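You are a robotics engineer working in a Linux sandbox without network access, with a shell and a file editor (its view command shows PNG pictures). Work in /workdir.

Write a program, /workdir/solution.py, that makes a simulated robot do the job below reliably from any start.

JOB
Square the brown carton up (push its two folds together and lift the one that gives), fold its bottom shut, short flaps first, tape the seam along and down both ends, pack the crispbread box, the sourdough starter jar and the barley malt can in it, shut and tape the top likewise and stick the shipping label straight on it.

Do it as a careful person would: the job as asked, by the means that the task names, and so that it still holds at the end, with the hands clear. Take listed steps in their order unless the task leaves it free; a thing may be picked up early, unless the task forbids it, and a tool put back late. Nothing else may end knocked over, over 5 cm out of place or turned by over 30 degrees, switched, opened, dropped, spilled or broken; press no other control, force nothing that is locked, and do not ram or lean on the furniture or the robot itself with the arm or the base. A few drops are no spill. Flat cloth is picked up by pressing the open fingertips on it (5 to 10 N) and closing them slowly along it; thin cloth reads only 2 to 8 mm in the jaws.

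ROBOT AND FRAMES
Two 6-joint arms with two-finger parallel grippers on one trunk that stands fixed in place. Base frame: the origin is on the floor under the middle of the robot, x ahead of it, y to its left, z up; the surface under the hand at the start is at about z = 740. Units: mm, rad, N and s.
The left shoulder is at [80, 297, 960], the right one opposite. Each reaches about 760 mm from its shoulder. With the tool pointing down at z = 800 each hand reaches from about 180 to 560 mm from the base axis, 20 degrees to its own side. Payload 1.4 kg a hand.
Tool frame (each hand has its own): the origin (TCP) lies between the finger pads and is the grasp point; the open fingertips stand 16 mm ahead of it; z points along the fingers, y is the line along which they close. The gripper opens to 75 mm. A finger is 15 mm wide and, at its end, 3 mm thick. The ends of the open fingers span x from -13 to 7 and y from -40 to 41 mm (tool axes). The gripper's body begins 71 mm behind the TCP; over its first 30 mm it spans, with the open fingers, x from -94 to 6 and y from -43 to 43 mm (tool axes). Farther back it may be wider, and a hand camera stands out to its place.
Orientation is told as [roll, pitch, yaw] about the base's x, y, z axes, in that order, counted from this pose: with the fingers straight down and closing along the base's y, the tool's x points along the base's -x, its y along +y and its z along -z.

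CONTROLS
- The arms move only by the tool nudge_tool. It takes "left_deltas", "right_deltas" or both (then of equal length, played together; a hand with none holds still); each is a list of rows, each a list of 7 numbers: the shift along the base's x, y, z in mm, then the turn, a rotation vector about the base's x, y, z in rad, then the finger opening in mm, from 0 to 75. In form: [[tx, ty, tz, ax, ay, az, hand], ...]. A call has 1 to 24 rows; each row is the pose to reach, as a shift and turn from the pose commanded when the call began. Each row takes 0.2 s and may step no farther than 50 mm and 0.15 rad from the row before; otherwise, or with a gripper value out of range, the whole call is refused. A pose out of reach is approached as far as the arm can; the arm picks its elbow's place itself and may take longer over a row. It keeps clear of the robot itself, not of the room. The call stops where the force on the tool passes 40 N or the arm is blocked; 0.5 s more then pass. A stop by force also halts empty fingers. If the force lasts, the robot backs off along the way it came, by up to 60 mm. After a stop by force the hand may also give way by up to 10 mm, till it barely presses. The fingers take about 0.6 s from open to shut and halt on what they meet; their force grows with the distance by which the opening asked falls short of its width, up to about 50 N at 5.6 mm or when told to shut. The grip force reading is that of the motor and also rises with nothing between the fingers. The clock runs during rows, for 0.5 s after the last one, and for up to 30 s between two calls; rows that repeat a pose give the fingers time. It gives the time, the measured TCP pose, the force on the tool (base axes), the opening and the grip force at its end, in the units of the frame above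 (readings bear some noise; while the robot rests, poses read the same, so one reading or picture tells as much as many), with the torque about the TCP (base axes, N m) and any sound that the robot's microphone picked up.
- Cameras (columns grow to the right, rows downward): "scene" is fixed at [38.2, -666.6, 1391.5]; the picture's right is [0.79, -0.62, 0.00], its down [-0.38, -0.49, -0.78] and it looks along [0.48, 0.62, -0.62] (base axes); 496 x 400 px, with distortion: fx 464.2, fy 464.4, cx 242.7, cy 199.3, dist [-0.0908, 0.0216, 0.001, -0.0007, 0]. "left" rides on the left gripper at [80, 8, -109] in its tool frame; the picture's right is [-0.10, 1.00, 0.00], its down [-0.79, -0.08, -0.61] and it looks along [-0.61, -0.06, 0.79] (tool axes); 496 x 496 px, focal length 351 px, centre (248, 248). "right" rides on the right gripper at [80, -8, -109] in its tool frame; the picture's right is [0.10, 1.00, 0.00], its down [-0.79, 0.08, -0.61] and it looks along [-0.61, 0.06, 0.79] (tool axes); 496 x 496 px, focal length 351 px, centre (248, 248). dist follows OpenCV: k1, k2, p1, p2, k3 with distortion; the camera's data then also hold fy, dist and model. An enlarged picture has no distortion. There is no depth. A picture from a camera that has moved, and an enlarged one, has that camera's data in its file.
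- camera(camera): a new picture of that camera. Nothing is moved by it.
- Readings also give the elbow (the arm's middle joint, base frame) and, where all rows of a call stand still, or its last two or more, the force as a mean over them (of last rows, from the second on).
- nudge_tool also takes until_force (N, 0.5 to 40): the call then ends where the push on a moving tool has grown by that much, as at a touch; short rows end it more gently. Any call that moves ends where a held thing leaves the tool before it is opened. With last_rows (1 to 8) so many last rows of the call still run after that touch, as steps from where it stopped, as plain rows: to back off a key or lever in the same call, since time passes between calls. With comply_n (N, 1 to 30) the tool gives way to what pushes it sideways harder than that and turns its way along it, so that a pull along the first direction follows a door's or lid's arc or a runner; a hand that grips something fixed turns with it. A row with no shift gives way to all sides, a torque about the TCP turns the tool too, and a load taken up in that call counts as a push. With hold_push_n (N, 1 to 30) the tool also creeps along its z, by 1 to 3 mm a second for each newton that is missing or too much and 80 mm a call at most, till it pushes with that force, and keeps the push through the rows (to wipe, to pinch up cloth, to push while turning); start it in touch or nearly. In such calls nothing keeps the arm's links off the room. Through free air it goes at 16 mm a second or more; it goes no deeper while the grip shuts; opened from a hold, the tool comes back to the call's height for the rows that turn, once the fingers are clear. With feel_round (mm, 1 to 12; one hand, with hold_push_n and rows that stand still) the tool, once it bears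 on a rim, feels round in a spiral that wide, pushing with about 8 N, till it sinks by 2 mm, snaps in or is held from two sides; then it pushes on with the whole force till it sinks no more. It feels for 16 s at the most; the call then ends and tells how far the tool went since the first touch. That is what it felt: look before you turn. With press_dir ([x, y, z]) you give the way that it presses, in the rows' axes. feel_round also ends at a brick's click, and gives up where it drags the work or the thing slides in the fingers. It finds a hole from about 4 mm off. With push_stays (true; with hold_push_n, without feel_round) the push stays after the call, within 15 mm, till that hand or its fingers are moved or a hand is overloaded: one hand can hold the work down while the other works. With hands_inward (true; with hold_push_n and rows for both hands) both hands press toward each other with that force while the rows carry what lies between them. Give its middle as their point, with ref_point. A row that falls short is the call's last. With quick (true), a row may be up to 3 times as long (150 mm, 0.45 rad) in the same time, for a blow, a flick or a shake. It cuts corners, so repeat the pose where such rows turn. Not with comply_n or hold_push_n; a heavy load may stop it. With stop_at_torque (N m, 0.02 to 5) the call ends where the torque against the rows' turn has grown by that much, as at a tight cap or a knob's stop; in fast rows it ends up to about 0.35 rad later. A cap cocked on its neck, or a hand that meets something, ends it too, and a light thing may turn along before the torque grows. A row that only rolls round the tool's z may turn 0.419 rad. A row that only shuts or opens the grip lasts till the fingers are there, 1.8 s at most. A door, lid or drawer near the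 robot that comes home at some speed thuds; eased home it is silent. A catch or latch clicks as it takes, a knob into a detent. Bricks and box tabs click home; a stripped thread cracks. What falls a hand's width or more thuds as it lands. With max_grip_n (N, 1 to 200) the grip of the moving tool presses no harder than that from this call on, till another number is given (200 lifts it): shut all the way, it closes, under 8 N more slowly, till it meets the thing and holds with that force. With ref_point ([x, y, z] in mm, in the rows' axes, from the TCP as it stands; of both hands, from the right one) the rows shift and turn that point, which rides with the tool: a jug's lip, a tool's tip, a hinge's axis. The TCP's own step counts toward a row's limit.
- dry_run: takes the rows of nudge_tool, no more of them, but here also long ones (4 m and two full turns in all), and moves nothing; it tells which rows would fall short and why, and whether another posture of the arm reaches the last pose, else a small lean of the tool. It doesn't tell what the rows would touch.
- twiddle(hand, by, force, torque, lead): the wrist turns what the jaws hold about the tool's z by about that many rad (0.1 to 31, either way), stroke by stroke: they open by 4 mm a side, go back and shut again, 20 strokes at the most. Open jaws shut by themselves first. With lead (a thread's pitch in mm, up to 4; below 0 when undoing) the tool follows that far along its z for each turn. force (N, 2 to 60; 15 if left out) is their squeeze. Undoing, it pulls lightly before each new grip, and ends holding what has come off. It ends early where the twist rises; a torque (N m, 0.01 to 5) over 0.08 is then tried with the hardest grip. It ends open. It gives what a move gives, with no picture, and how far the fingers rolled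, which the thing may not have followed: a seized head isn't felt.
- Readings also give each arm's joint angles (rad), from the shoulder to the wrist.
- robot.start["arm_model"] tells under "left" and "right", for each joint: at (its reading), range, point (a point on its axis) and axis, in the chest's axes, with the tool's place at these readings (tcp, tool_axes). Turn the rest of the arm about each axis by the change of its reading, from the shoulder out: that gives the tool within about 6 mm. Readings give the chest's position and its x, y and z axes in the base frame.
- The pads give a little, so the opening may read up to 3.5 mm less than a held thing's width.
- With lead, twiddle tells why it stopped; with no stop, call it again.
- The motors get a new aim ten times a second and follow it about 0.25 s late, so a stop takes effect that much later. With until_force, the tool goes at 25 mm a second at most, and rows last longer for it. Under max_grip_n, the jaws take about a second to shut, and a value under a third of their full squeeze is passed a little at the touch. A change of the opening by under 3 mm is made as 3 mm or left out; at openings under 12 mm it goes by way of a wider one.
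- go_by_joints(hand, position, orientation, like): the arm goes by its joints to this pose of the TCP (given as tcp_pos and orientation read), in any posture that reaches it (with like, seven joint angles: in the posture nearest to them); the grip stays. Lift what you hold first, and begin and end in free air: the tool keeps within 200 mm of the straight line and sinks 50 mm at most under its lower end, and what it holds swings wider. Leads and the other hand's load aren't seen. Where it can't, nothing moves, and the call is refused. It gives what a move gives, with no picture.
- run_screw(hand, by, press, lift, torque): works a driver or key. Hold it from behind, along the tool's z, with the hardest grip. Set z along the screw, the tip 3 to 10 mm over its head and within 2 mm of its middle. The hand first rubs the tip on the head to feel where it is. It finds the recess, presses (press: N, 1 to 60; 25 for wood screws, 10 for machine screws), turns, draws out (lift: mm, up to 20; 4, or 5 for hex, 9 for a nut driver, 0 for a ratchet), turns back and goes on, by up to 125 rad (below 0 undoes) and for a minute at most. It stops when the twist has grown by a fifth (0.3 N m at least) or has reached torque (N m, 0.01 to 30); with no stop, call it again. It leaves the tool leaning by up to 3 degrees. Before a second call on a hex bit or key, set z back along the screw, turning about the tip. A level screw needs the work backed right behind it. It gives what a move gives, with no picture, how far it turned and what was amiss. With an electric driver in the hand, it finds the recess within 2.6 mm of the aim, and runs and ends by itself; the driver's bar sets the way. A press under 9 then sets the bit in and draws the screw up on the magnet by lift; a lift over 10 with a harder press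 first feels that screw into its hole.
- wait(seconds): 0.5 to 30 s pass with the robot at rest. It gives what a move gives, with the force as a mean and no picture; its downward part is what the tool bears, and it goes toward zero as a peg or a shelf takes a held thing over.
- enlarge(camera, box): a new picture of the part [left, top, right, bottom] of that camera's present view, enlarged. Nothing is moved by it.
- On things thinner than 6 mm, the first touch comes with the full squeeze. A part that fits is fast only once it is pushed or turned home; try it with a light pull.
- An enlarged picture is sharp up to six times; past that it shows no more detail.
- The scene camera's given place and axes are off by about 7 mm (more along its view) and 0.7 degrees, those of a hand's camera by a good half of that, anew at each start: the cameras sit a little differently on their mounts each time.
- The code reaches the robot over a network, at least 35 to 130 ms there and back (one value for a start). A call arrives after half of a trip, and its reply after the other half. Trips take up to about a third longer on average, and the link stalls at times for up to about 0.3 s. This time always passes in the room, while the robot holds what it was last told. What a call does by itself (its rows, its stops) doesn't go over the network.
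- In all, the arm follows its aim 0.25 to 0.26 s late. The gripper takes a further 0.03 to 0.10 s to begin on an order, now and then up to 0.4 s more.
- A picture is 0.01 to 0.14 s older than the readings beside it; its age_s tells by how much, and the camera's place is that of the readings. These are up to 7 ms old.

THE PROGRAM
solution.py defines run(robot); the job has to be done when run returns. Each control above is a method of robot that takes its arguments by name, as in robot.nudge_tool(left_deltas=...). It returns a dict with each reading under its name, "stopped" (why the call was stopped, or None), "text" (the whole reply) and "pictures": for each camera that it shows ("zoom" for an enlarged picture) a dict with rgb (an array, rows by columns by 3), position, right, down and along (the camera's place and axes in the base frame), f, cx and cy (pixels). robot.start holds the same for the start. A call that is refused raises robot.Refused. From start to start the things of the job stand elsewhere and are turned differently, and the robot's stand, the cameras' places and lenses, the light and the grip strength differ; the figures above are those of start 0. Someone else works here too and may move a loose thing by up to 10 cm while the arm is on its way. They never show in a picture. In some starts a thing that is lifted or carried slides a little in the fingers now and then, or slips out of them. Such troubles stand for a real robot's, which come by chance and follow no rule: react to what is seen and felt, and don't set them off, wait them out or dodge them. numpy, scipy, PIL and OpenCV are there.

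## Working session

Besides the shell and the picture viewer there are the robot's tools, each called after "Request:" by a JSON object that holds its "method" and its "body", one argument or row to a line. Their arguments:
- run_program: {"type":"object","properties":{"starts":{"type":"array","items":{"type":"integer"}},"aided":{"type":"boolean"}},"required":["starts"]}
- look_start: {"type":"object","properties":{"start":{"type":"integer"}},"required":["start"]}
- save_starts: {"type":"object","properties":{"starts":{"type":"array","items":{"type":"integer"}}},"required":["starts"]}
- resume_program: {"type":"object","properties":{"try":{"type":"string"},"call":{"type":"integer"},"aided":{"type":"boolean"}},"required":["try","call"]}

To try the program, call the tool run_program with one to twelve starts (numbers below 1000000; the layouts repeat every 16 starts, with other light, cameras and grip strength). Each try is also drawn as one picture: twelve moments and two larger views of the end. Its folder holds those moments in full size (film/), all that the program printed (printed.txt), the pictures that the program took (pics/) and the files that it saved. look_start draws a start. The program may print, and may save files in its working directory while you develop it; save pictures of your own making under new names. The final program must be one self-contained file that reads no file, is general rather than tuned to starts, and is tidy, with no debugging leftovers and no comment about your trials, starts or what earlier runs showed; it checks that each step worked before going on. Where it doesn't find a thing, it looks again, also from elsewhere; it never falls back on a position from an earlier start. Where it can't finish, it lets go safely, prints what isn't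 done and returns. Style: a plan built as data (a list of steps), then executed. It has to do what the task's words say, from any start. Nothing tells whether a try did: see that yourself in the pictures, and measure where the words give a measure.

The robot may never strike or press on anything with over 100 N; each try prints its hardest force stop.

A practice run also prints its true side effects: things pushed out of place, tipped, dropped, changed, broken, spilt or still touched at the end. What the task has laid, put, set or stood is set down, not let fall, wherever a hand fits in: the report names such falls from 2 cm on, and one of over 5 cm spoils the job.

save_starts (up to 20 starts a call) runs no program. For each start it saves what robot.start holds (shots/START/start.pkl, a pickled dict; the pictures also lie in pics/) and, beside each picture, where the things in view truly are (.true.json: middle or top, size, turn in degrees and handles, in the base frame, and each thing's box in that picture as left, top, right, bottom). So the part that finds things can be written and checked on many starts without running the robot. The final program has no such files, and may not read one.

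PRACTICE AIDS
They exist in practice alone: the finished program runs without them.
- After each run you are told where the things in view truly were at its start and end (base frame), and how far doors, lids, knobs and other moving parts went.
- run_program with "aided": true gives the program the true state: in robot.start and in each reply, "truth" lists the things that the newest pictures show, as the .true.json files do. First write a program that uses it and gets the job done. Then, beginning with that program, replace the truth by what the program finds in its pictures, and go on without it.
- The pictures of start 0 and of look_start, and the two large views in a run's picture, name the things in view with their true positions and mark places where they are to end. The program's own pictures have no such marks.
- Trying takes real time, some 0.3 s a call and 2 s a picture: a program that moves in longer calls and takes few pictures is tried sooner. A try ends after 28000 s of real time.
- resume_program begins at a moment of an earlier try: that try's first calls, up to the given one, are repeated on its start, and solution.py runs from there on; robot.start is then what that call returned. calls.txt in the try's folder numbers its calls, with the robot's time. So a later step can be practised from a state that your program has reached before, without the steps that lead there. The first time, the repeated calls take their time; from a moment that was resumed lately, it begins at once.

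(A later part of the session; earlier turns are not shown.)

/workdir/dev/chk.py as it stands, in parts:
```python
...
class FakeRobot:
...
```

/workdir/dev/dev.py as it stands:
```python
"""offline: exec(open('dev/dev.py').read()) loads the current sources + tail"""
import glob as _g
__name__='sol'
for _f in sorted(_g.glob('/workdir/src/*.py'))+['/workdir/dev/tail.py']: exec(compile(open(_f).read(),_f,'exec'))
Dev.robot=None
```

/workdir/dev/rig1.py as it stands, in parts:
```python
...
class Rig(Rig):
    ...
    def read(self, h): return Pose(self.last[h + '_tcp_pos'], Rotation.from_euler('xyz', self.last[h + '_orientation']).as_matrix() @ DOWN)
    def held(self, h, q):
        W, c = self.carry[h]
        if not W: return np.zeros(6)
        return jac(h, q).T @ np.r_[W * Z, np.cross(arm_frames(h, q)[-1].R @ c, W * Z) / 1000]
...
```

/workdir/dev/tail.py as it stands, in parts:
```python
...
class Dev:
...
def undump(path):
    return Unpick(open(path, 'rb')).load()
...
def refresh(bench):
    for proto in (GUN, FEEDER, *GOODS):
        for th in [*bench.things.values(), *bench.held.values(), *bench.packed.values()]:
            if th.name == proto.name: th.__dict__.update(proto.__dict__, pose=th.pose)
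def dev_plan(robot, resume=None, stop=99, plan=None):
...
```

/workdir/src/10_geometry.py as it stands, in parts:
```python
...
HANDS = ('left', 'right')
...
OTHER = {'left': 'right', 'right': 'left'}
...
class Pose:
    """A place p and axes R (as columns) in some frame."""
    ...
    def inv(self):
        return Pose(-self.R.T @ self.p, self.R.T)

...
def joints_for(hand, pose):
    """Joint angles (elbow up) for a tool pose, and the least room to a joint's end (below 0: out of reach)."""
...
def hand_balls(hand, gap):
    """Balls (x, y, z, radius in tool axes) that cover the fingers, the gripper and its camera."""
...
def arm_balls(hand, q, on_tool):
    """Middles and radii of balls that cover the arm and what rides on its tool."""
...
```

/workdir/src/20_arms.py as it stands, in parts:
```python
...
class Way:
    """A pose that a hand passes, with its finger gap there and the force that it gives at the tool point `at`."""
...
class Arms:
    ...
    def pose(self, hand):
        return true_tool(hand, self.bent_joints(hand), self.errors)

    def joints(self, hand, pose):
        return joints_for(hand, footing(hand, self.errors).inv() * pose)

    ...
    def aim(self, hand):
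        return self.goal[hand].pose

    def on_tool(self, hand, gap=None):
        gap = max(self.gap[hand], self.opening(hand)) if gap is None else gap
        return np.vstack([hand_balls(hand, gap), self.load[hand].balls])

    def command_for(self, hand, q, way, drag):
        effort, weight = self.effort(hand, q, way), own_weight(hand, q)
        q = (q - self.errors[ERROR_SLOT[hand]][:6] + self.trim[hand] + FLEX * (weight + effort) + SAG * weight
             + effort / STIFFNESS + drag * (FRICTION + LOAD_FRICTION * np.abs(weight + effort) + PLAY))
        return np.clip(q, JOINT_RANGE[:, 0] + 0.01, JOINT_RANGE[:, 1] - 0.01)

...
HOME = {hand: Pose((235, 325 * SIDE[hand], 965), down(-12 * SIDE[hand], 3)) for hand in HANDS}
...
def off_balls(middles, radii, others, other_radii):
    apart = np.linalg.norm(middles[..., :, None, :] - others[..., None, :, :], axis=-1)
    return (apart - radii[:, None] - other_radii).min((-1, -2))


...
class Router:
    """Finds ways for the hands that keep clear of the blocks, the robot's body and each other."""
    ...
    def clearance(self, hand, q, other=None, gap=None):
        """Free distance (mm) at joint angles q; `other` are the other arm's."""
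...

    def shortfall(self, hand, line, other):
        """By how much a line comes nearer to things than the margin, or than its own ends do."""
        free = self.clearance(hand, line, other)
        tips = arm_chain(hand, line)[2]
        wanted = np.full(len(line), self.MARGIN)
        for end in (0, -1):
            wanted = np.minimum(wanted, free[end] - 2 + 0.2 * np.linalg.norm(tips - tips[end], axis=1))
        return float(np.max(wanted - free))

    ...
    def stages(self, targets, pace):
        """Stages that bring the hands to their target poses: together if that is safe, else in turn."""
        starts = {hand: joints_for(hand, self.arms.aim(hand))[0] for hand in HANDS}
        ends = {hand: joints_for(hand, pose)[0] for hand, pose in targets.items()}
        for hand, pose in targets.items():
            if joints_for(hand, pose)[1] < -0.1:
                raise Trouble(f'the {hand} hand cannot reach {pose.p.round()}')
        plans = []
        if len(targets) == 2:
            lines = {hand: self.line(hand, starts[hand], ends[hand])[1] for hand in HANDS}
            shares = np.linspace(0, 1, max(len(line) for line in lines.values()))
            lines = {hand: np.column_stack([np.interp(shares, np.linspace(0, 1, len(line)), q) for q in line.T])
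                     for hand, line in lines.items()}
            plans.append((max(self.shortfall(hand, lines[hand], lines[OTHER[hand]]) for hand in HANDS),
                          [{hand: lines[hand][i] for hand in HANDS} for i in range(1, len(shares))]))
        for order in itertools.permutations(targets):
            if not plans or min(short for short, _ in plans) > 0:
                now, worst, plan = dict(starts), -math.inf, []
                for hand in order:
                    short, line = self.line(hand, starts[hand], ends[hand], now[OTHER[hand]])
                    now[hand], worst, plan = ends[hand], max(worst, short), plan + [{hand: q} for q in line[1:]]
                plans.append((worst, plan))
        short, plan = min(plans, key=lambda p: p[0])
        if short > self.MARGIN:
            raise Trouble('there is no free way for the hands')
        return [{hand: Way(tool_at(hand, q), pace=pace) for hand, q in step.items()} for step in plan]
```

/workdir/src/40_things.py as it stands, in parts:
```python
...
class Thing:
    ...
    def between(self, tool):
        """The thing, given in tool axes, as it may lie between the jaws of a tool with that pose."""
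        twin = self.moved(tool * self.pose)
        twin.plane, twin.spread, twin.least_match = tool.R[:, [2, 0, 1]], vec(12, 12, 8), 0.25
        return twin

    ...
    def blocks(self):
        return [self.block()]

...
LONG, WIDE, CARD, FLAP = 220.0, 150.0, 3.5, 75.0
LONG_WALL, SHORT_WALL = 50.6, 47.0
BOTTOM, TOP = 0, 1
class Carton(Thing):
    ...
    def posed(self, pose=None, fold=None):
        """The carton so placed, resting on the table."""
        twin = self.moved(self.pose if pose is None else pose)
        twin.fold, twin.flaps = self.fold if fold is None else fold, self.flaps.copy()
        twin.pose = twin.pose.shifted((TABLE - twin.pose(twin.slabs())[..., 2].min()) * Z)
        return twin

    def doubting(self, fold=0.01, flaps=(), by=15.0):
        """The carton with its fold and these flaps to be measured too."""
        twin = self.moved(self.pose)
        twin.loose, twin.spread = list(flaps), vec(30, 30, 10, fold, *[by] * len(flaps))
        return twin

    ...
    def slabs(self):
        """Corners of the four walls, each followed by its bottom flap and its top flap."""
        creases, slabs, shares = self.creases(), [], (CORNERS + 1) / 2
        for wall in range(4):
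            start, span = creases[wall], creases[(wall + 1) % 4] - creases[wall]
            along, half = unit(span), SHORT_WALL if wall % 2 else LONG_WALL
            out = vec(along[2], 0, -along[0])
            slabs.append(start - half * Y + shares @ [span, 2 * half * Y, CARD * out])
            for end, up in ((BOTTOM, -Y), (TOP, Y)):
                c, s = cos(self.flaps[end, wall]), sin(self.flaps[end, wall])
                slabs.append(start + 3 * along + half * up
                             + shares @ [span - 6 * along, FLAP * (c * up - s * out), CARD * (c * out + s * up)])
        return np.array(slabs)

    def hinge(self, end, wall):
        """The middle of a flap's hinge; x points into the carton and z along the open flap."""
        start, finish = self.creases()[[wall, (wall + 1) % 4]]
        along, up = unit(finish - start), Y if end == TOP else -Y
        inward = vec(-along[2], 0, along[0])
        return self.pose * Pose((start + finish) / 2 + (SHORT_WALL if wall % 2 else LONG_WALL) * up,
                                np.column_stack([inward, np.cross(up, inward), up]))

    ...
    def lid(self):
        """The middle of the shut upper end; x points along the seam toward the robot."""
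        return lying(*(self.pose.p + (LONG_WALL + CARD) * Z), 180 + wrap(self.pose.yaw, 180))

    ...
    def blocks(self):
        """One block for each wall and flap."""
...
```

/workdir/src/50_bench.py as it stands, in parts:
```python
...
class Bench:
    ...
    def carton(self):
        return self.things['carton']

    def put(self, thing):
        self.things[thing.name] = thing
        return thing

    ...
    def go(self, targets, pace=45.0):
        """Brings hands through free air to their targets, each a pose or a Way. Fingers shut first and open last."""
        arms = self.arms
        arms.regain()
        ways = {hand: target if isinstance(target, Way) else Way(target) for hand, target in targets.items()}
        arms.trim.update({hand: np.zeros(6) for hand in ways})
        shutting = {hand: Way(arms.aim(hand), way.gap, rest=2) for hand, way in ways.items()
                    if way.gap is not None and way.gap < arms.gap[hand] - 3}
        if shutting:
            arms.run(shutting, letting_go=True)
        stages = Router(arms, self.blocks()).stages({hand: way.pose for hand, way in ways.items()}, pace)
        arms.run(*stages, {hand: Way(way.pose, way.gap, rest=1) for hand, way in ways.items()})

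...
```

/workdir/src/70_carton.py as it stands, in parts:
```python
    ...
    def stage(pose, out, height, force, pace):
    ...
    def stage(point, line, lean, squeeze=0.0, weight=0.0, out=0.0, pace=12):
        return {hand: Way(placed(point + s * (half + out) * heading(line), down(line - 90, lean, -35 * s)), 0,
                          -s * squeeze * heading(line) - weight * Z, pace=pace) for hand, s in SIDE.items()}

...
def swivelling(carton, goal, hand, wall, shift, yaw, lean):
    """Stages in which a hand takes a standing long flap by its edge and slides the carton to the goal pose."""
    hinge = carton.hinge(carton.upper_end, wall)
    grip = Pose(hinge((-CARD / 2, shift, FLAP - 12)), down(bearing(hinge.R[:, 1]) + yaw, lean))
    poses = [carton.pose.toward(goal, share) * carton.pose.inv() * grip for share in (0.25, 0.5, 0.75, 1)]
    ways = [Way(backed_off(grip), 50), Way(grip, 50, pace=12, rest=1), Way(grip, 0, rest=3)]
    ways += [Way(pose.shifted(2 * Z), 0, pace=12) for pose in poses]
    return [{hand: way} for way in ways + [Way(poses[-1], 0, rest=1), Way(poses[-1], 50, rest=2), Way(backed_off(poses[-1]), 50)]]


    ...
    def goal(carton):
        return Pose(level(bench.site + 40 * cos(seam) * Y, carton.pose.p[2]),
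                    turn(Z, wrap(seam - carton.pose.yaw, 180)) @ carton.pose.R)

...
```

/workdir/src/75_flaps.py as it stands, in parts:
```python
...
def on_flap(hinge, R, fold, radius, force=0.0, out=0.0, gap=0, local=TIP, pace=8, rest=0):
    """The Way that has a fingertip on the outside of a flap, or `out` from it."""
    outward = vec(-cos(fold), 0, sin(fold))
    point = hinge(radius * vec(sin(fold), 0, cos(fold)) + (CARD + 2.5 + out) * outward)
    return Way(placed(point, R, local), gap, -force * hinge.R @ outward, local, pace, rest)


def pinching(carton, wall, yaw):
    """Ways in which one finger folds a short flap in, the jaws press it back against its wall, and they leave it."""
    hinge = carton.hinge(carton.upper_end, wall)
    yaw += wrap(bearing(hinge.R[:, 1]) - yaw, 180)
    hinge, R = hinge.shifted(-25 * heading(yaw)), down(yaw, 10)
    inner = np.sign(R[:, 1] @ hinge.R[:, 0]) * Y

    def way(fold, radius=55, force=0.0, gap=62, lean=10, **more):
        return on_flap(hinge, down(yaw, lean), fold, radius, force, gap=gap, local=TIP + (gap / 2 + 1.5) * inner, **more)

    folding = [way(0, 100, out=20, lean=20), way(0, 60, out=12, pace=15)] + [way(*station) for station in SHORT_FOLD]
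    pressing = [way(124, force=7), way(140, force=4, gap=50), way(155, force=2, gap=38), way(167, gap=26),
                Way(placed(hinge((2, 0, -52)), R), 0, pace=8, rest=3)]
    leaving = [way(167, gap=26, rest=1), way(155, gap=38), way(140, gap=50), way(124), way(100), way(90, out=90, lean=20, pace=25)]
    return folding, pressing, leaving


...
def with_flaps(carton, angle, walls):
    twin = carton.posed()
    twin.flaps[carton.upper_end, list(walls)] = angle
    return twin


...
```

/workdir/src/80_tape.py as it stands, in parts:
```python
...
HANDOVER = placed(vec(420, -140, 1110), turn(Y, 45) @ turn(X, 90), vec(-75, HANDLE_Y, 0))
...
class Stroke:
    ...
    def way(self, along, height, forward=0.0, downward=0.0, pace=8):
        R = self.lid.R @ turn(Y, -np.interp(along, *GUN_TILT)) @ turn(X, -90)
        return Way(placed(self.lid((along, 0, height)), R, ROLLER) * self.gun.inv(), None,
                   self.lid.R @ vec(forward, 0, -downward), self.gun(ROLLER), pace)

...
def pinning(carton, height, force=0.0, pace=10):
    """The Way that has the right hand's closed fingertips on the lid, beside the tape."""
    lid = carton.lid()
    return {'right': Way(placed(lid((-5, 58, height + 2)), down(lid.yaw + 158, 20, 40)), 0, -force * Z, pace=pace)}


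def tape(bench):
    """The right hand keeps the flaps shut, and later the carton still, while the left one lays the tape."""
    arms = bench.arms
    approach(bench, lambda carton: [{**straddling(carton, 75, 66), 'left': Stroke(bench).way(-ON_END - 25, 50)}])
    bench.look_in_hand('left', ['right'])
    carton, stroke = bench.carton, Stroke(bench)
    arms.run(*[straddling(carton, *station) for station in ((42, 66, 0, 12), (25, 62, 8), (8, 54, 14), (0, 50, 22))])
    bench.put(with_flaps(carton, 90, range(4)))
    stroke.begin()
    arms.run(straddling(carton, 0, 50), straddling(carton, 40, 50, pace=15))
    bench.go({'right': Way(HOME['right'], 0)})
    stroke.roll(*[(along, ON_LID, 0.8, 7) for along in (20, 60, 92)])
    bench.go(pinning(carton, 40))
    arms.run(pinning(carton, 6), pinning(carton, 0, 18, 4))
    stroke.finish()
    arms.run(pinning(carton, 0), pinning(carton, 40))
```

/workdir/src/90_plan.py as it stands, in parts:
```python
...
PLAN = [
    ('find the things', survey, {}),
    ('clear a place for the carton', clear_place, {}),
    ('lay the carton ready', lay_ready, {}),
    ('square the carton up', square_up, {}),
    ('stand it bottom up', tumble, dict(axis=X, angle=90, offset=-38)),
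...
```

View /workdir/tmp/a.png

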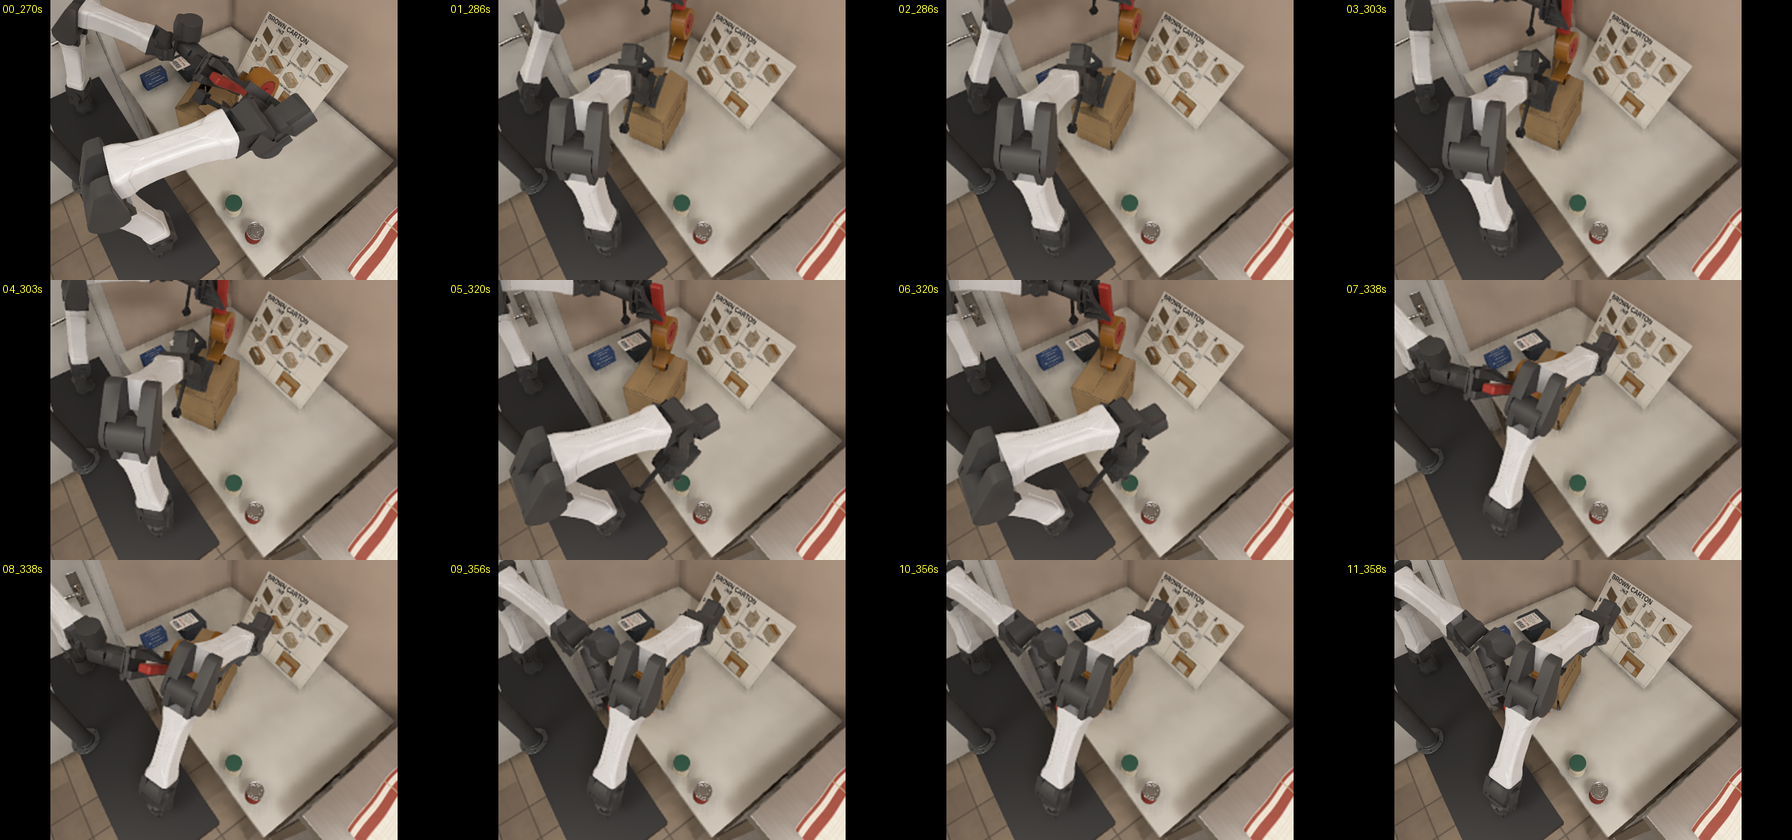

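```bash
cd /workdir; python3 - <<'E'
p='/workdir/src/50_bench.py'; s=open(p).read()
s=s.replace('''        arms.trim.update({hand: np.zeros(6) for hand in ways})
''','''        for idle in set(HANDS) - set(ways) - set(self.held):
            if Router(arms, []).between({**ways, idle: arms.goal[idle]}) < 22:
                ways[idle] = Way(HOME[idle])
        arms.trim.update({hand: np.zeros(6) for hand in ways})
''')
open(p,'w').write(s)
p='/workdir/src/20_arms.py'; s=open(p).read()
s=s.replace('''    def shortfall(self, hand, line, other):''','''    def between(self, stage):
        """Free distance (mm) between the arms in a stage that moves both."""
        return off_balls(*[part for hand, way in stage.items()
                           for part in arm_balls(hand, joints_for(hand, way.pose)[0], self.arms.on_tool(hand, way.gap))])

    def shortfall(self, hand, line, other):''')
open(p,'w').write(s)
p='/workdir/src/80_tape.py'; s=open(p).read()
s=s.replace('''    arms.run(pinning(carton, 0), pinning(carton, 40))
''','''    arms.run(pinning(carton, 0), pinning(carton, 40))
    bench.go({'right': HOME['right']})
''')
open(p,'w').write(s)
E
cat > dev/exp.py <<'E'
def run(robot):
    b = dev_plan(robot, resume=('059_start4',10))
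E
dev/build
```

```text
1995 lines
```

Request:
{"method": "resume_program", "body": {
  "try": "059_start4",
  "call": 199,
  "aided": true
}}

```text
start 4: the program ran to its end; ended at 360 s after 7 calls; force stops 0; side effects: pk gun is still touched; picture: runs/060_start4/film.png
truly, at the start (base frame, mm): crispbread box middle [374.0, 374.0, 773.0], turned -178.0 degrees; brown carton inside top [400.0, 75.0, 818.0], turned -90.0 degrees; sourdough starter jar middle [333.0, -216.0, 776.0], turned -179.0 degrees; barley malt can middle [304.0, -420.0, 775.0], turned 76.0 degrees; shipping label middle [520.0, 345.0, 815.0], turned -90.0 degrees; brown carton back bottom flap middle [356.0, -75.0, 751.0], turned to 0.0 degrees (shut 90.0, open 0.0); brown carton front bottom flap middle [356.0, 75.0, 742.0], turned to 0.0 degrees (shut 90.0, open 0.0); brown carton back wall middle [445.0, -75.0, 751.0], turned to 178.0 degrees (shut 90.0, open 0.0); brown carton left bottom flap middle [360.0, 110.0, 748.0], turned to 0.0 degrees (shut 90.0, open 0.0); brown carton left wall middle [445.0, 110.0, 748.0], turned to 2.0 degrees (shut 90.0, open 0.0); brown carton back top flap middle [534.0, -75.0, 751.0], turned to 0.0 degrees (shut 90.0, open 0.0); brown carton left top flap middle [530.0, 110.0, 748.0], turned to 0.0 degrees (shut 90.0, open 0.0); brown carton front top flap middle [534.0, 75.0, 742.0], turned to 0.0 degrees (shut 90.0, open 0.0); label feeder middle [546.0, 345.0, 777.0], turned -90.0 degrees; bakery door lever middle [139.0, 586.0, 1021.0], turned to -0.0 degrees (shut 0.0, open 40.0)
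truly, at the end (base frame, mm): brown carton middle [412.0, 103.0, 866.0], turned -150.0 degrees; crispbread box middle [374.0, 374.0, 773.0], turned -178.0 degrees; brown carton inside top [451.0, 37.0, 911.0], turned -150.0 degrees; sourdough starter jar middle [304.0, -312.0, 776.0], turned -179.0 degrees; barley malt can middle [304.0, -420.0, 775.0], turned 76.0 degrees; shipping label middle [520.0, 345.0, 815.0], turned -90.0 degrees; brown carton back bottom flap middle [464.0, 0.0, 917.0], turned to 90.3 degrees (shut 90.0, open 0.0); red tape gun middle [240.0, -138.0, 948.0], turned 52.0 degrees; brown carton back wall middle [483.0, -33.0, 866.0], turned to 92.6 degrees (shut 90.0, open 0.0); brown carton front bottom flap middle [431.0, 70.0, 917.0], turned to 90.3 degrees (shut 90.0, open 0.0); brown carton right wall middle [351.0, -21.0, 866.0], turned to 87.4 degrees (shut 90.0, open 0.0); brown carton back top flap middle [484.0, -34.0, 778.0], turned to -1.3 degrees (shut 90.0, open 0.0); brown carton right top flap middle [351.0, -20.0, 782.0], turned to -0.0 degrees (shut 90.0, open 0.0); carton leaflet middle [824.0, 0.0, 873.0], turned -90.0 degrees; label feeder middle [546.0, 345.0, 777.0], turned -90.0 degrees
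truly, parts that move: brown carton back bottom flap turns from 90 (shut) to 0 (open) degrees: 0 at the start, 0 to 90.3 on the way, 90.3 at the end; brown carton front bottom flap turns from 90 (shut) to 0 (open) degrees: 0 at the start, 0 to 90.3 on the way, 90.3 at the end; brown carton back wall turns from 90 (shut) to 0 (open) degrees: 178 at the start, 92.6 to 178 on the way, 92.6 at the end; brown carton left bottom flap turns from 90 (shut) to 0 (open) degrees: 0 at the start, 0 to 90.7 on the way, 90.6 at the end; brown carton left wall turns from 90 (shut) to 0 (open) degrees: 2 at the start, 2 to 87.4 on the way, 87.4 at the end; brown carton back top flap turns from 90 (shut) to 0 (open) degrees: 0 at the start, -2.3 to 1 on the way, -1.3 at the end; brown carton left top flap turns from 90 (shut) to 0 (open) degrees: 0 at the start, 0 to 1.2 on the way, 1.1 at the end; brown carton front top flap turns from 90 (shut) to 0 (open) degrees: 0 at the start, 0 to 1.7 on the way, 1.6 at the end
```

```bash
cd /workdir; W=190 dev/l | grep -v '^\[[0-9]*\]  [lr] tip'; rm tmp/a.png; python3 dev/mont.py last d=film c=4 s=0.7
```

```text
#### 060_start4
== step 10 after call 199 clock 348.9 real 0 put the tape gun back
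  [200] >> left hand out of reach, approached as far as the arm can: row 17 (row 17: the arm would meet the other arm; short by 19.0 mm and 0.07 rad)
  [200] >> the right forearm leant on something, up to 5 N
  [201] >> left hand out of reach, approached as far as the arm can: row 1 (row 1: the arm would meet the other arm; short by 39.0 mm and 0.14 rad)
  [202] >> left hand out of reach, approached as far as the arm can: row 1 (row 1: the arm would meet the other arm; short by 27.0 mm and 0.087 rad)
  [203] >> left hand out of reach, approached as far as the arm can: row 1 (row 1: the arm would meet the other arm; short by 38.0 mm and 0.122 rad)
  [204] >> left hand out of reach, approached as far as the arm can: row 1 (row 1: the arm would meet the other arm; short by 32.0 mm and 0.105 rad)
  [205] >> left hand out of reach, approached as far as the arm can: row 1 (row 1: the arm would meet the other arm; short by 37.0 mm and 0.122 rad)
  [206] >> left hand out of reach, approached as far as the arm can: row 1 (row 1: the arm would meet the other arm; short by 45.0 mm and 0.14 rad)
:
  File "solution.py", line 1988, in dev_plan
    try: plan[k][1](bench, **plan[k][2])
         ~~~~~~~~~~^^^^^^^^^^^^^^^^^^^^^
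  File "solution.py", line 1744, in put_gun_back
    hand_over(bench, 'left')
    ~~~~~~~~~^^^^^^^^^^^^^^^
  File "solution.py", line 1716, in hand_over
    bench.go({giver: HANDOVER * bench.held[giver].pose.inv()}, pace=25)
    ~~~~~~~~^^^^^^^^^^^^^^^^^^^^^^^^^^^^^^^^^^^^^^^^^^^^^^^^^^^^^^^^^^^
  File "solution.py", line 1182, in go
    arms.run(*stages, {hand: Way(way.pose, way.gap, rest=1) for hand, way in ways.items()})
    ~~~~~~~~^^^^^^^^^^^^^^^^^^^^^^^^^^^^^^^^^^^^^^^^^^^^^^^^^^^^^^^^^^^^^^^^^^^^^^^^^^^^^^^
  File "solution.py", line 1968, in run_stages
    try: _run(self, *stages, **k)
         ~~~~^^^^^^^^^^^^^^^^^^^^
  File "solution.py", line 463, in run
    raise Trouble('the arms cannot go that way')
<run_path>.Trouble: the arms cannot go that way

/workdir/runs/060_start4 12 (1792, 840)
```

View /workdir/tmp/a.png

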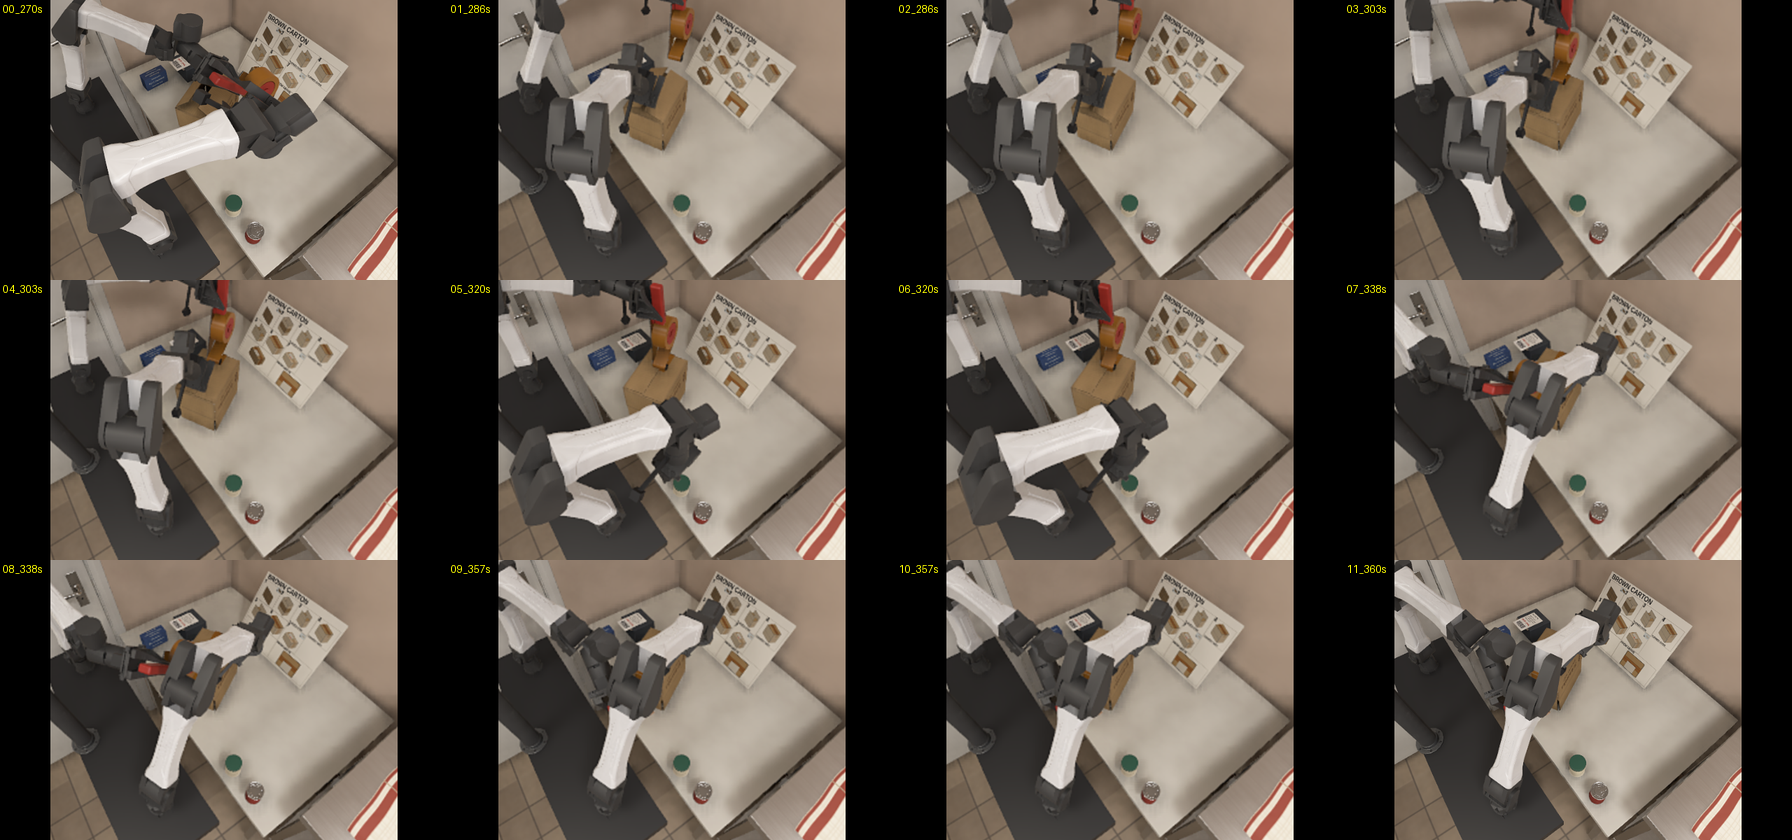

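```bash
cd /workdir; cat >> dev/chk.py <<'E'
def state(run, k):
    Dev.robot = FakeRobot()
    b, Dev.n, Dev.truth = undump(glob.glob(f'/workdir/runs/{run}*/step{k}.pkl')[0]); refresh(b); return b
E
cat > /tmp/t.py <<'E'
exec(open('/workdir/dev/chk.py').read())
b=state('059',10); a=b.arms
T=HANDOVER*b.held['left'].pose.inv()
R=Router(a,b.blocks())
print(R.between({'left':Way(T),'right':a.goal['right']}), a.aim('right').p, a.aim('left').p)
st=R.stages({'left':T},25); qr=joints_for('right',a.aim('right'))[0]
for s in st[::2]:
    w=s['left']; q=joints_for('left',w.pose)[0]; qc=a.command_for('left',q,w,np.zeros(6))
    print(w.pose.p, '%.0f'%R.clearance('left',q,qr), 'between %.0f'%R.between({**s,'right':a.goal['right']}), 'cmd %.0f'%off_balls(*arm_balls('left',qc,hand_balls('left',20)),*arm_balls('right',qr,hand_balls('right',0))))
E
python3 /tmp/t.py
```

```text
-42.19031473747256 [477.6 -27.8 972.2] [ 238.   -87.8 1171.8]
[ 236.4 -103.7 1149.1] 24 between 42 cmd 65
[ 231.  -128.2 1101.1] -3 between 15 cmd 31
[ 222.8 -143.1 1052.7] -15 between 3 cmd 33
[ 211.9 -149.5 1007.2] -13 between 5 cmd 35
[ 238.2 -159.8  998.8] -6 between 12 cmd 27
[ 306. -168. 1027.] -21 between -3 cmd -0
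[ 373.7 -160.1 1059. ] -27 between -9 cmd -31
[ 437.  -136.6 1093. ] -60 between -42 cmd -35
```

```bash
cd /workdir; python3 - <<'E'
p='/workdir/src/20_arms.py'; s=open(p).read()
old=s[s.index("        for order in itertools.permutations(targets):"):s.index("        short, plan = min(plans")]
new='''        for order in itertools.permutations(targets):
            if not plans or min(short for short, _ in plans) > 0:
                now, worst, plan = dict(starts), -math.inf, []
                for hand in order:
                    if plan:
                        worst = max(worst, min(self.between(starts), self.between(ends), 40.0) - self.between(now))
                    short, line = self.line(hand, starts[hand], ends[hand], now[OTHER[hand]])
                    now[hand], worst, plan = ends[hand], max(worst, short), plan + [{hand: q} for q in line[1:]]
                plans.append((worst, plan))
'''
s=s.replace(old,new)
old=s[s.index("    def between(self, stage):"):s.index("    def shortfall(self, hand, line, other):")]
new='''    def between(self, joints):
        """Free distance (mm) between the two arms at these joint angles."""
        return off_balls(*[part for hand, q in joints.items() for part in arm_balls(hand, q, self.arms.on_tool(hand))])

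'''
s=s.replace(old,new)
open(p,'w').write(s)
p='/workdir/src/50_bench.py'; s=open(p).read()
s=s.replace('''            if Router(arms, []).between({**ways, idle: arms.goal[idle]}) < 22:
''','''            joints = {hand: joints_for(hand, ways.get(hand, arms.goal[hand]).pose)[0] for hand in HANDS}
            if Router(arms, []).between(joints) < 22:
''')
open(p,'w').write(s)
E
cat > /tmp/t.py <<'E'
exec(open('/workdir/dev/chk.py').read())
b=state('059',10); a=b.arms
T=HANDOVER*b.held['left'].pose.inv()
R=Router(a,b.blocks())
st=R.stages({'left':T,'right':HOME['right']},25); now={h:joints_for(h,a.aim(h))[0] for h in HANDS}
for s in st:
    now.update({h:joints_for(h,w.pose)[0] for h,w in s.items()})
    print(''.join(h[0] for h in s), '%.0f'%R.between(now), end='; ')
E
python3 /tmp/t.py; dev/build
```

```text
r 66; r 74; r 84; r 86; r 89; r 95; r 103; r 113; r 120; r 124; r 129; r 135; r 140; l 128; l 118; l 109; l 102; l 98; l 95; l 96; l 101; l 109; l 119; l 126; l 136; 1997 lines
```

Request:
{"method": "resume_program", "body": {
  "try": "059_start4",
  "call": 199,
  "aided": true
}}

```text
start 4: the program ran to its end; ended at 503 s after 73 calls; force stops 0; side effects: none; picture: runs/061_start4/film.png
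truly, at the start (base frame, mm): crispbread box middle [374.0, 374.0, 773.0], turned -178.0 degrees; brown carton inside top [400.0, 75.0, 818.0], turned -90.0 degrees; sourdough starter jar middle [333.0, -216.0, 776.0], turned -179.0 degrees; barley malt can middle [304.0, -420.0, 775.0], turned 76.0 degrees; shipping label middle [520.0, 345.0, 815.0], turned -90.0 degrees; brown carton back bottom flap middle [356.0, -75.0, 751.0], turned to 0.0 degrees (shut 90.0, open 0.0); brown carton front bottom flap middle [356.0, 75.0, 742.0], turned to 0.0 degrees (shut 90.0, open 0.0); brown carton back wall middle [445.0, -75.0, 751.0], turned to 178.0 degrees (shut 90.0, open 0.0); brown carton left bottom flap middle [360.0, 110.0, 748.0], turned to 0.0 degrees (shut 90.0, open 0.0); brown carton left wall middle [445.0, 110.0, 748.0], turned to 2.0 degrees (shut 90.0, open 0.0); brown carton back top flap middle [534.0, -75.0, 751.0], turned to 0.0 degrees (shut 90.0, open 0.0); brown carton left top flap middle [530.0, 110.0, 748.0], turned to 0.0 degrees (shut 90.0, open 0.0); brown carton front top flap middle [534.0, 75.0, 742.0], turned to 0.0 degrees (shut 90.0, open 0.0); label feeder middle [546.0, 345.0, 777.0], turned -90.0 degrees; bakery door lever middle [139.0, 586.0, 1021.0], turned to -0.0 degrees (shut 0.0, open 40.0)
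truly, at the end (base frame, mm): brown carton middle [413.0, 102.0, 792.0], turned 32.0 degrees; crispbread box middle [374.0, 374.0, 773.0], turned -178.0 degrees; sourdough starter jar middle [304.0, -312.0, 776.0], turned -179.0 degrees; barley malt can middle [304.0, -420.0, 775.0], turned 76.0 degrees; shipping label middle [520.0, 345.0, 815.0], turned -90.0 degrees; brown carton front top flap middle [413.0, 102.0, 881.0], turned to -0.7 degrees (shut 90.0, open 0.0); brown carton back top flap middle [500.0, -24.0, 881.0], turned to 0.8 degrees (shut 90.0, open 0.0); brown carton left top flap middle [362.0, -20.0, 877.0], turned to 1.1 degrees (shut 90.0, open 0.0); brown carton right top flap middle [551.0, 98.0, 877.0], turned to -0.0 degrees (shut 90.0, open 0.0); brown carton back wall middle [500.0, -25.0, 792.0], turned to 92.6 degrees (shut 90.0, open 0.0); brown carton left wall middle [362.0, -21.0, 792.0], turned to 87.4 degrees (shut 90.0, open 0.0); brown carton right wall middle [551.0, 98.0, 792.0], turned to 87.4 degrees (shut 90.0, open 0.0); brown carton front bottom flap middle [433.0, 70.0, 742.0], turned to 90.2 degrees (shut 90.0, open 0.0); brown carton left bottom flap middle [393.0, 1.0, 746.0], turned to 89.9 degrees (shut 90.0, open 0.0); brown carton back bottom flap middle [480.0, 8.0, 742.0], turned to 90.2 degrees (shut 90.0, open 0.0); brown carton right bottom flap middle [520.0, 76.0, 746.0], turned to 89.9 degrees (shut 90.0, open 0.0)
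truly, parts that move: brown carton back bottom flap turns from 90 (shut) to 0 (open) degrees: 0 at the start, 0 to 90.3 on the way, 90.2 at the end; brown carton front bottom flap turns from 90 (shut) to 0 (open) degrees: 0 at the start, 0 to 90.3 on the way, 90.2 at the end; brown carton back wall turns from 90 (shut) to 0 (open) degrees: 178 at the start, 92.6 to 178 on the way, 92.6 at the end; brown carton left bottom flap turns from 90 (shut) to 0 (open) degrees: 0 at the start, 0 to 90.6 on the way, 89.9 at the end; brown carton left wall turns from 90 (shut) to 0 (open) degrees: 2 at the start, 2 to 87.4 on the way, 87.4 at the end; brown carton back top flap turns from 90 (shut) to 0 (open) degrees: 0 at the start, -1.3 to 0.8 on the way, 0.8 at the end; brown carton left top flap turns from 90 (shut) to 0 (open) degrees: 0 at the start, 0 to 1.1 on the way, 1.1 at the end; brown carton front top flap turns from 90 (shut) to 0 (open) degrees: 0 at the start, -0.7 to 1.5 on the way, -0.7 at the end
```

```bash
cd /workdir; W=190 dev/l | grep -v '^\[[0-9]*\]  [lr] tip'; rm tmp/a.png; python3 dev/mont.py last d=film c=4 s=0.7
```

```text
#### 061_start4
== step 10 after call 199 clock 348.9 real 0 put the tape gun back
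[204] in left tape gun [483.7 -136.1 1069.0] yaw -1.1 | err [2.7 -1.1 -1.0] yaw -2.0 tilt 89 my tilt 89.7 grip at [-50.2 -18.3 -1.4] change [-0.4 0.0 -1.6] [-0.0 -0.6 0.0] m=0.31 doubt [2.1 
[211] in right tape gun [483.4 -132.6 1070.6] yaw 1.2 | err [1.4 2.4 1.6] yaw -3.0 tilt 89 my tilt 91.0 grip at [-102.3 -18.3 3.5] change [4.5 0.0 1.7] [-0.0 1.8 0.0] m=0.63 doubt [1.7 1.3 0
[216] in right tape gun [588.2 -339.1 800.0] yaw 9.3 | err [-0.8 -1.1 -6.0] yaw 9.0 tilt 3 my tilt 0.5 grip at [-101.3 -18.3 3.8] change [0.9 -0.0 -0.5] [-0.0 -0.1 0.0] m=0.76 doubt [1.7 1.9
[225] see tape gun [587.3 -340.6 769.0] yaw 7.9 | err [2.3 -2.6 0.0] yaw 8.0 tilt 0 m=0.63 moved 4
== step 11 after call 225 clock 398.5 real 100 stand the carton upright
[230] see carton [448.1 33.1 865.6] yaw -150.1 fold 87 flaps [[84, 90, 82, 90], [0, 0, 0, 0]] | err [0.4 -2.1 -0.4] 0.0deg fold 87 bb=90 fb=90 lb=91 rb=91 m=0.96 moved 3
[237] see carton NOT FOUND; expected carton [455.0 0.0 804.0] yaw -0.0 fold 87 flaps [[84, 90, 82, 90], [0, 0, 0, 0]] | err [35.2 -1.6 12.0] 0.6deg fold 87 bb=90 fb=90 lb=90 rb=90
[241] see carton [403.2 -8.0 804.0] yaw 0.6 fold 82 flaps [[84, 90, 82, 90], [0, 0, 0, 0]] | err [-16.6 -9.7 12.0] 0.1deg fold 87 bb=90 fb=90 lb=90? rb=90? m=0.50 moved 52
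== step 12 after call 241 clock 431.5 real 148 turn it for packing
[246] see carton NOT FOUND; expected carton [403.2 -8.0 804.0] yaw 0.6 fold 82 flaps [[84, 90, 82, 90], [0, 0, 0, 0]] | err [-16.6 -9.7 12.0] 0.1deg fold 87 bb=90 fb=90 lb=90 rb=90
[250] see carton [403.3 -8.3 804.0] yaw 0.6 fold 83 flaps [[84, 90, 82, 90], [0, 0, 0, 0]] | err [-16.5 -9.9 12.0] 0.1deg fold 87 bb=90 fb=90 lb=90? rb=90? m=0.49 moved 0
[257] see carton NOT FOUND; expected carton [450.0 33.9 804.0] yaw 32.0 fold 83 flaps [[84, 90, 82, 90], [0, 0, 0, 0]] | err [17.7 67.7 12.0] 28.0deg fold 87 bb=90 fb=90 lb=90 rb=90
[261] see carton NOT FOUND; expected carton [450.0 33.9 804.0] yaw 32.0 fold 83 flaps [[84, 90, 82, 90], [0, 0, 0, 0]] | err [17.7 67.7 12.0] 28.0deg fold 87 bb=90 fb=90? lb=90 rb=90?
[266] see carton [430.8 -41.9 804.0] yaw -171.5 fold 88 flaps [[84, 90, 82, 90], [0, 0, 0, 0]] | err [-1.4 -8.2 12.0] 175.5deg fold 87 bb=90 fb=90 lb=90 rb=90 m=0.49 moved 2
[272] see carton [455.1 33.7 804.0] yaw -148.0 fold 91 flaps [[84, 90, 82, 90], [0, 0, 0, 0]] | err [-1.5 -4.6 12.0] 179.9deg fold 87 bb=90 fb=90 lb=90 rb=90 m=0.52 moved 5
== step 13 after call 272 clock 502.9 real 254 END
/workdir/runs/061_start4 12 (1792, 840)
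```

View /workdir/tmp/a.png

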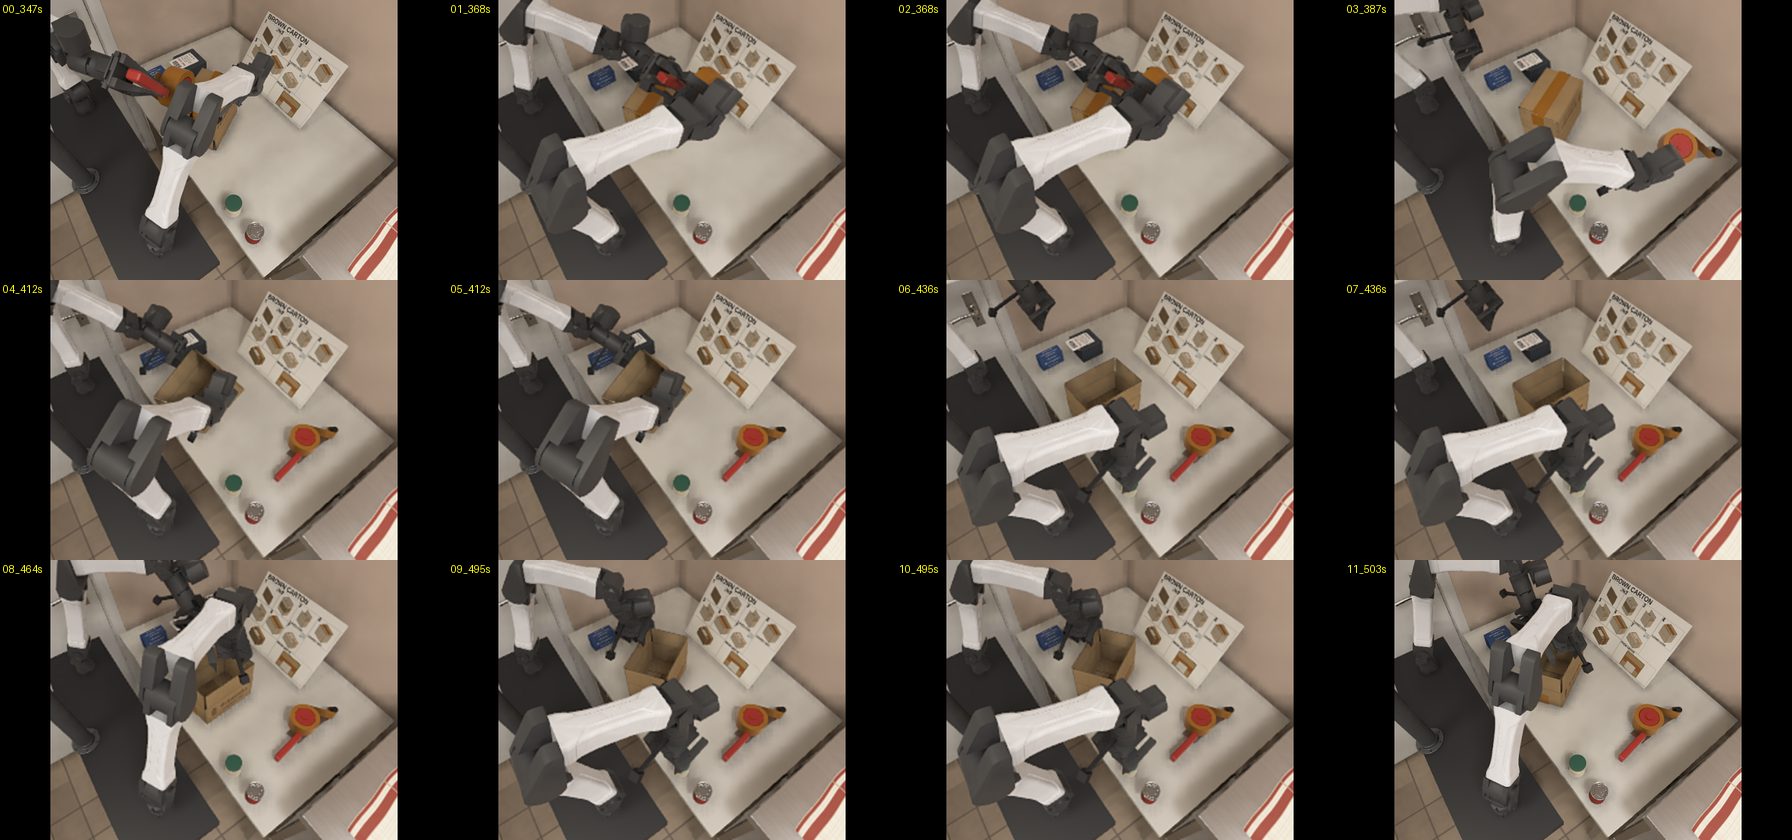

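```bash
cd /workdir; python3 - <<'E'
p='/workdir/src/40_things.py'; s=open(p).read()
s=s.replace("LONG_WALL, SHORT_WALL = 50.6, 47.0","LONG_WALL, SHORT_WALL = 50.7, 47.0")
s=s.replace('''                slabs.append(start + 3 * along + half * up
                             + shares @ [span - 6 * along, FLAP * (c * up - s * out), CARD * (c * out + s * up)])''','''                face = c * out + s * up
                slabs.append(start + 3 * along + half * up + CARD / 2 * (out - face)
                             + shares @ [span - 6 * along, FLAP * (c * up - s * out), CARD * face])''')
s=s.replace("return self.pose * Pose((start + finish) / 2 + (SHORT_WALL","return self.pose * Pose((start + finish - CARD * inward) / 2 + (SHORT_WALL")
s=s.replace("(LONG_WALL + CARD) * Z","(LONG_WALL + CARD / 2) * Z")
open(p,'w').write(s)
p='/workdir/src/75_flaps.py'; s=open(p).read()
s=s.replace("(CARD + 2.5 + out)","(CARD / 2 + 3 + out)").replace("hinge((2, 0, -52))","hinge((3.5, 0, -52))")
s=s.replace('''    twin = carton.posed()
    twin.flaps[carton.upper_end''','''    twin = carton.posed().doubting()
    twin.flaps[carton.upper_end''')
open(p,'w').write(s)
p='/workdir/src/70_carton.py'; s=open(p).read()
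s=s.replace("hinge((-CARD / 2, shift, FLAP - 12))","hinge((0, shift, FLAP - 12))")
open(p,'w').write(s)
E
cat > dev/exp.py <<'E'
def run(robot):
    def fix(b): b.put(with_flaps(b.carton, 90, range(4))); Dev.split = True
    def unsplit(b): Dev.split = False
    b = dev_plan(robot, resume=('061_start4',11), plan=PLAN[:11] + [('fix', fix, {}), PLAN[11], ('', unsplit, {})] + PLAN[12:])
E
dev/build
```

```text
2000 lines
```

Request:
{"method": "resume_program", "body": {
  "try": "061_start4",
  "call": 225,
  "aided": true
}}

```text
start 4: the program ran to its end; ended at 457 s after 32 calls; force stops 0; side effects: none; picture: runs/062_start4/film.png
truly, at the start (base frame, mm): crispbread box middle [374.0, 374.0, 773.0], turned -178.0 degrees; brown carton inside top [400.0, 75.0, 818.0], turned -90.0 degrees; sourdough starter jar middle [333.0, -216.0, 776.0], turned -179.0 degrees; barley malt can middle [304.0, -420.0, 775.0], turned 76.0 degrees; shipping label middle [520.0, 345.0, 815.0], turned -90.0 degrees; brown carton back bottom flap middle [356.0, -75.0, 751.0], turned to 0.0 degrees (shut 90.0, open 0.0); brown carton front bottom flap middle [356.0, 75.0, 742.0], turned to 0.0 degrees (shut 90.0, open 0.0); brown carton back wall middle [445.0, -75.0, 751.0], turned to 178.0 degrees (shut 90.0, open 0.0); brown carton left bottom flap middle [360.0, 110.0, 748.0], turned to 0.0 degrees (shut 90.0, open 0.0); brown carton left wall middle [445.0, 110.0, 748.0], turned to 2.0 degrees (shut 90.0, open 0.0); brown carton back top flap middle [534.0, -75.0, 751.0], turned to 0.0 degrees (shut 90.0, open 0.0); brown carton left top flap middle [530.0, 110.0, 748.0], turned to 0.0 degrees (shut 90.0, open 0.0); brown carton front top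 flap middle [534.0, 75.0, 742.0], turned to 0.0 degrees (shut 90.0, open 0.0); label feeder middle [546.0, 345.0, 777.0], turned -90.0 degrees; bakery door lever middle [139.0, 586.0, 1021.0], turned to -0.0 degrees (shut 0.0, open 40.0)
truly, at the end (base frame, mm): brown carton middle [406.0, 98.0, 792.0], turned 32.0 degrees; crispbread box middle [374.0, 374.0, 773.0], turned -178.0 degrees; sourdough starter jar middle [304.0, -312.0, 776.0], turned -179.0 degrees; barley malt can middle [304.0, -420.0, 775.0], turned 76.0 degrees; shipping label middle [520.0, 345.0, 815.0], turned -90.0 degrees; brown carton front top flap middle [406.0, 99.0, 881.0], turned to -0.6 degrees (shut 90.0, open 0.0); brown carton back top flap middle [494.0, -29.0, 881.0], turned to -0.7 degrees (shut 90.0, open 0.0); brown carton left top flap middle [356.0, -24.0, 877.0], turned to 1.0 degrees (shut 90.0, open 0.0); brown carton right top flap middle [544.0, 95.0, 877.0], turned to -0.0 degrees (shut 90.0, open 0.0); brown carton back wall middle [493.0, -28.0, 792.0], turned to 92.6 degrees (shut 90.0, open 0.0); brown carton left wall middle [355.0, -25.0, 792.0], turned to 87.4 degrees (shut 90.0, open 0.0); brown carton right wall middle [545.0, 94.0, 792.0], turned to 87.4 degrees (shut 90.0, open 0.0); brown carton front bottom flap middle [427.0, 66.0, 742.0], turned to 90.2 degrees (shut 90.0, open 0.0); brown carton left bottom flap middle [387.0, -3.0, 746.0], turned to 89.9 degrees (shut 90.0, open 0.0); brown carton back bottom flap middle [473.0, 4.0, 742.0], turned to 90.2 degrees (shut 90.0, open 0.0); brown carton right bottom flap middle [513.0, 73.0, 746.0], turned to 89.9 degrees (shut 90.0, open 0.0)
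truly, parts that move: brown carton back bottom flap turns from 90 (shut) to 0 (open) degrees: 0 at the start, 0 to 90.3 on the way, 90.2 at the end; brown carton front bottom flap turns from 90 (shut) to 0 (open) degrees: 0 at the start, 0 to 90.3 on the way, 90.2 at the end; brown carton back wall turns from 90 (shut) to 0 (open) degrees: 178 at the start, 92.6 to 178 on the way, 92.6 at the end; brown carton left bottom flap turns from 90 (shut) to 0 (open) degrees: 0 at the start, 0 to 90.6 on the way, 89.9 at the end; brown carton left wall turns from 90 (shut) to 0 (open) degrees: 2 at the start, 2 to 87.4 on the way, 87.4 at the end; brown carton back top flap turns from 90 (shut) to 0 (open) degrees: 0 at the start, -1.3 to 0 on the way, -0.7 at the end; brown carton left top flap turns from 90 (shut) to 0 (open) degrees: 0 at the start, 0 to 1 on the way, 1 at the end; brown carton front top flap turns from 90 (shut) to 0 (open) degrees: 0 at the start, -0.6 to 1.4 on the way, -0.6 at the end
```

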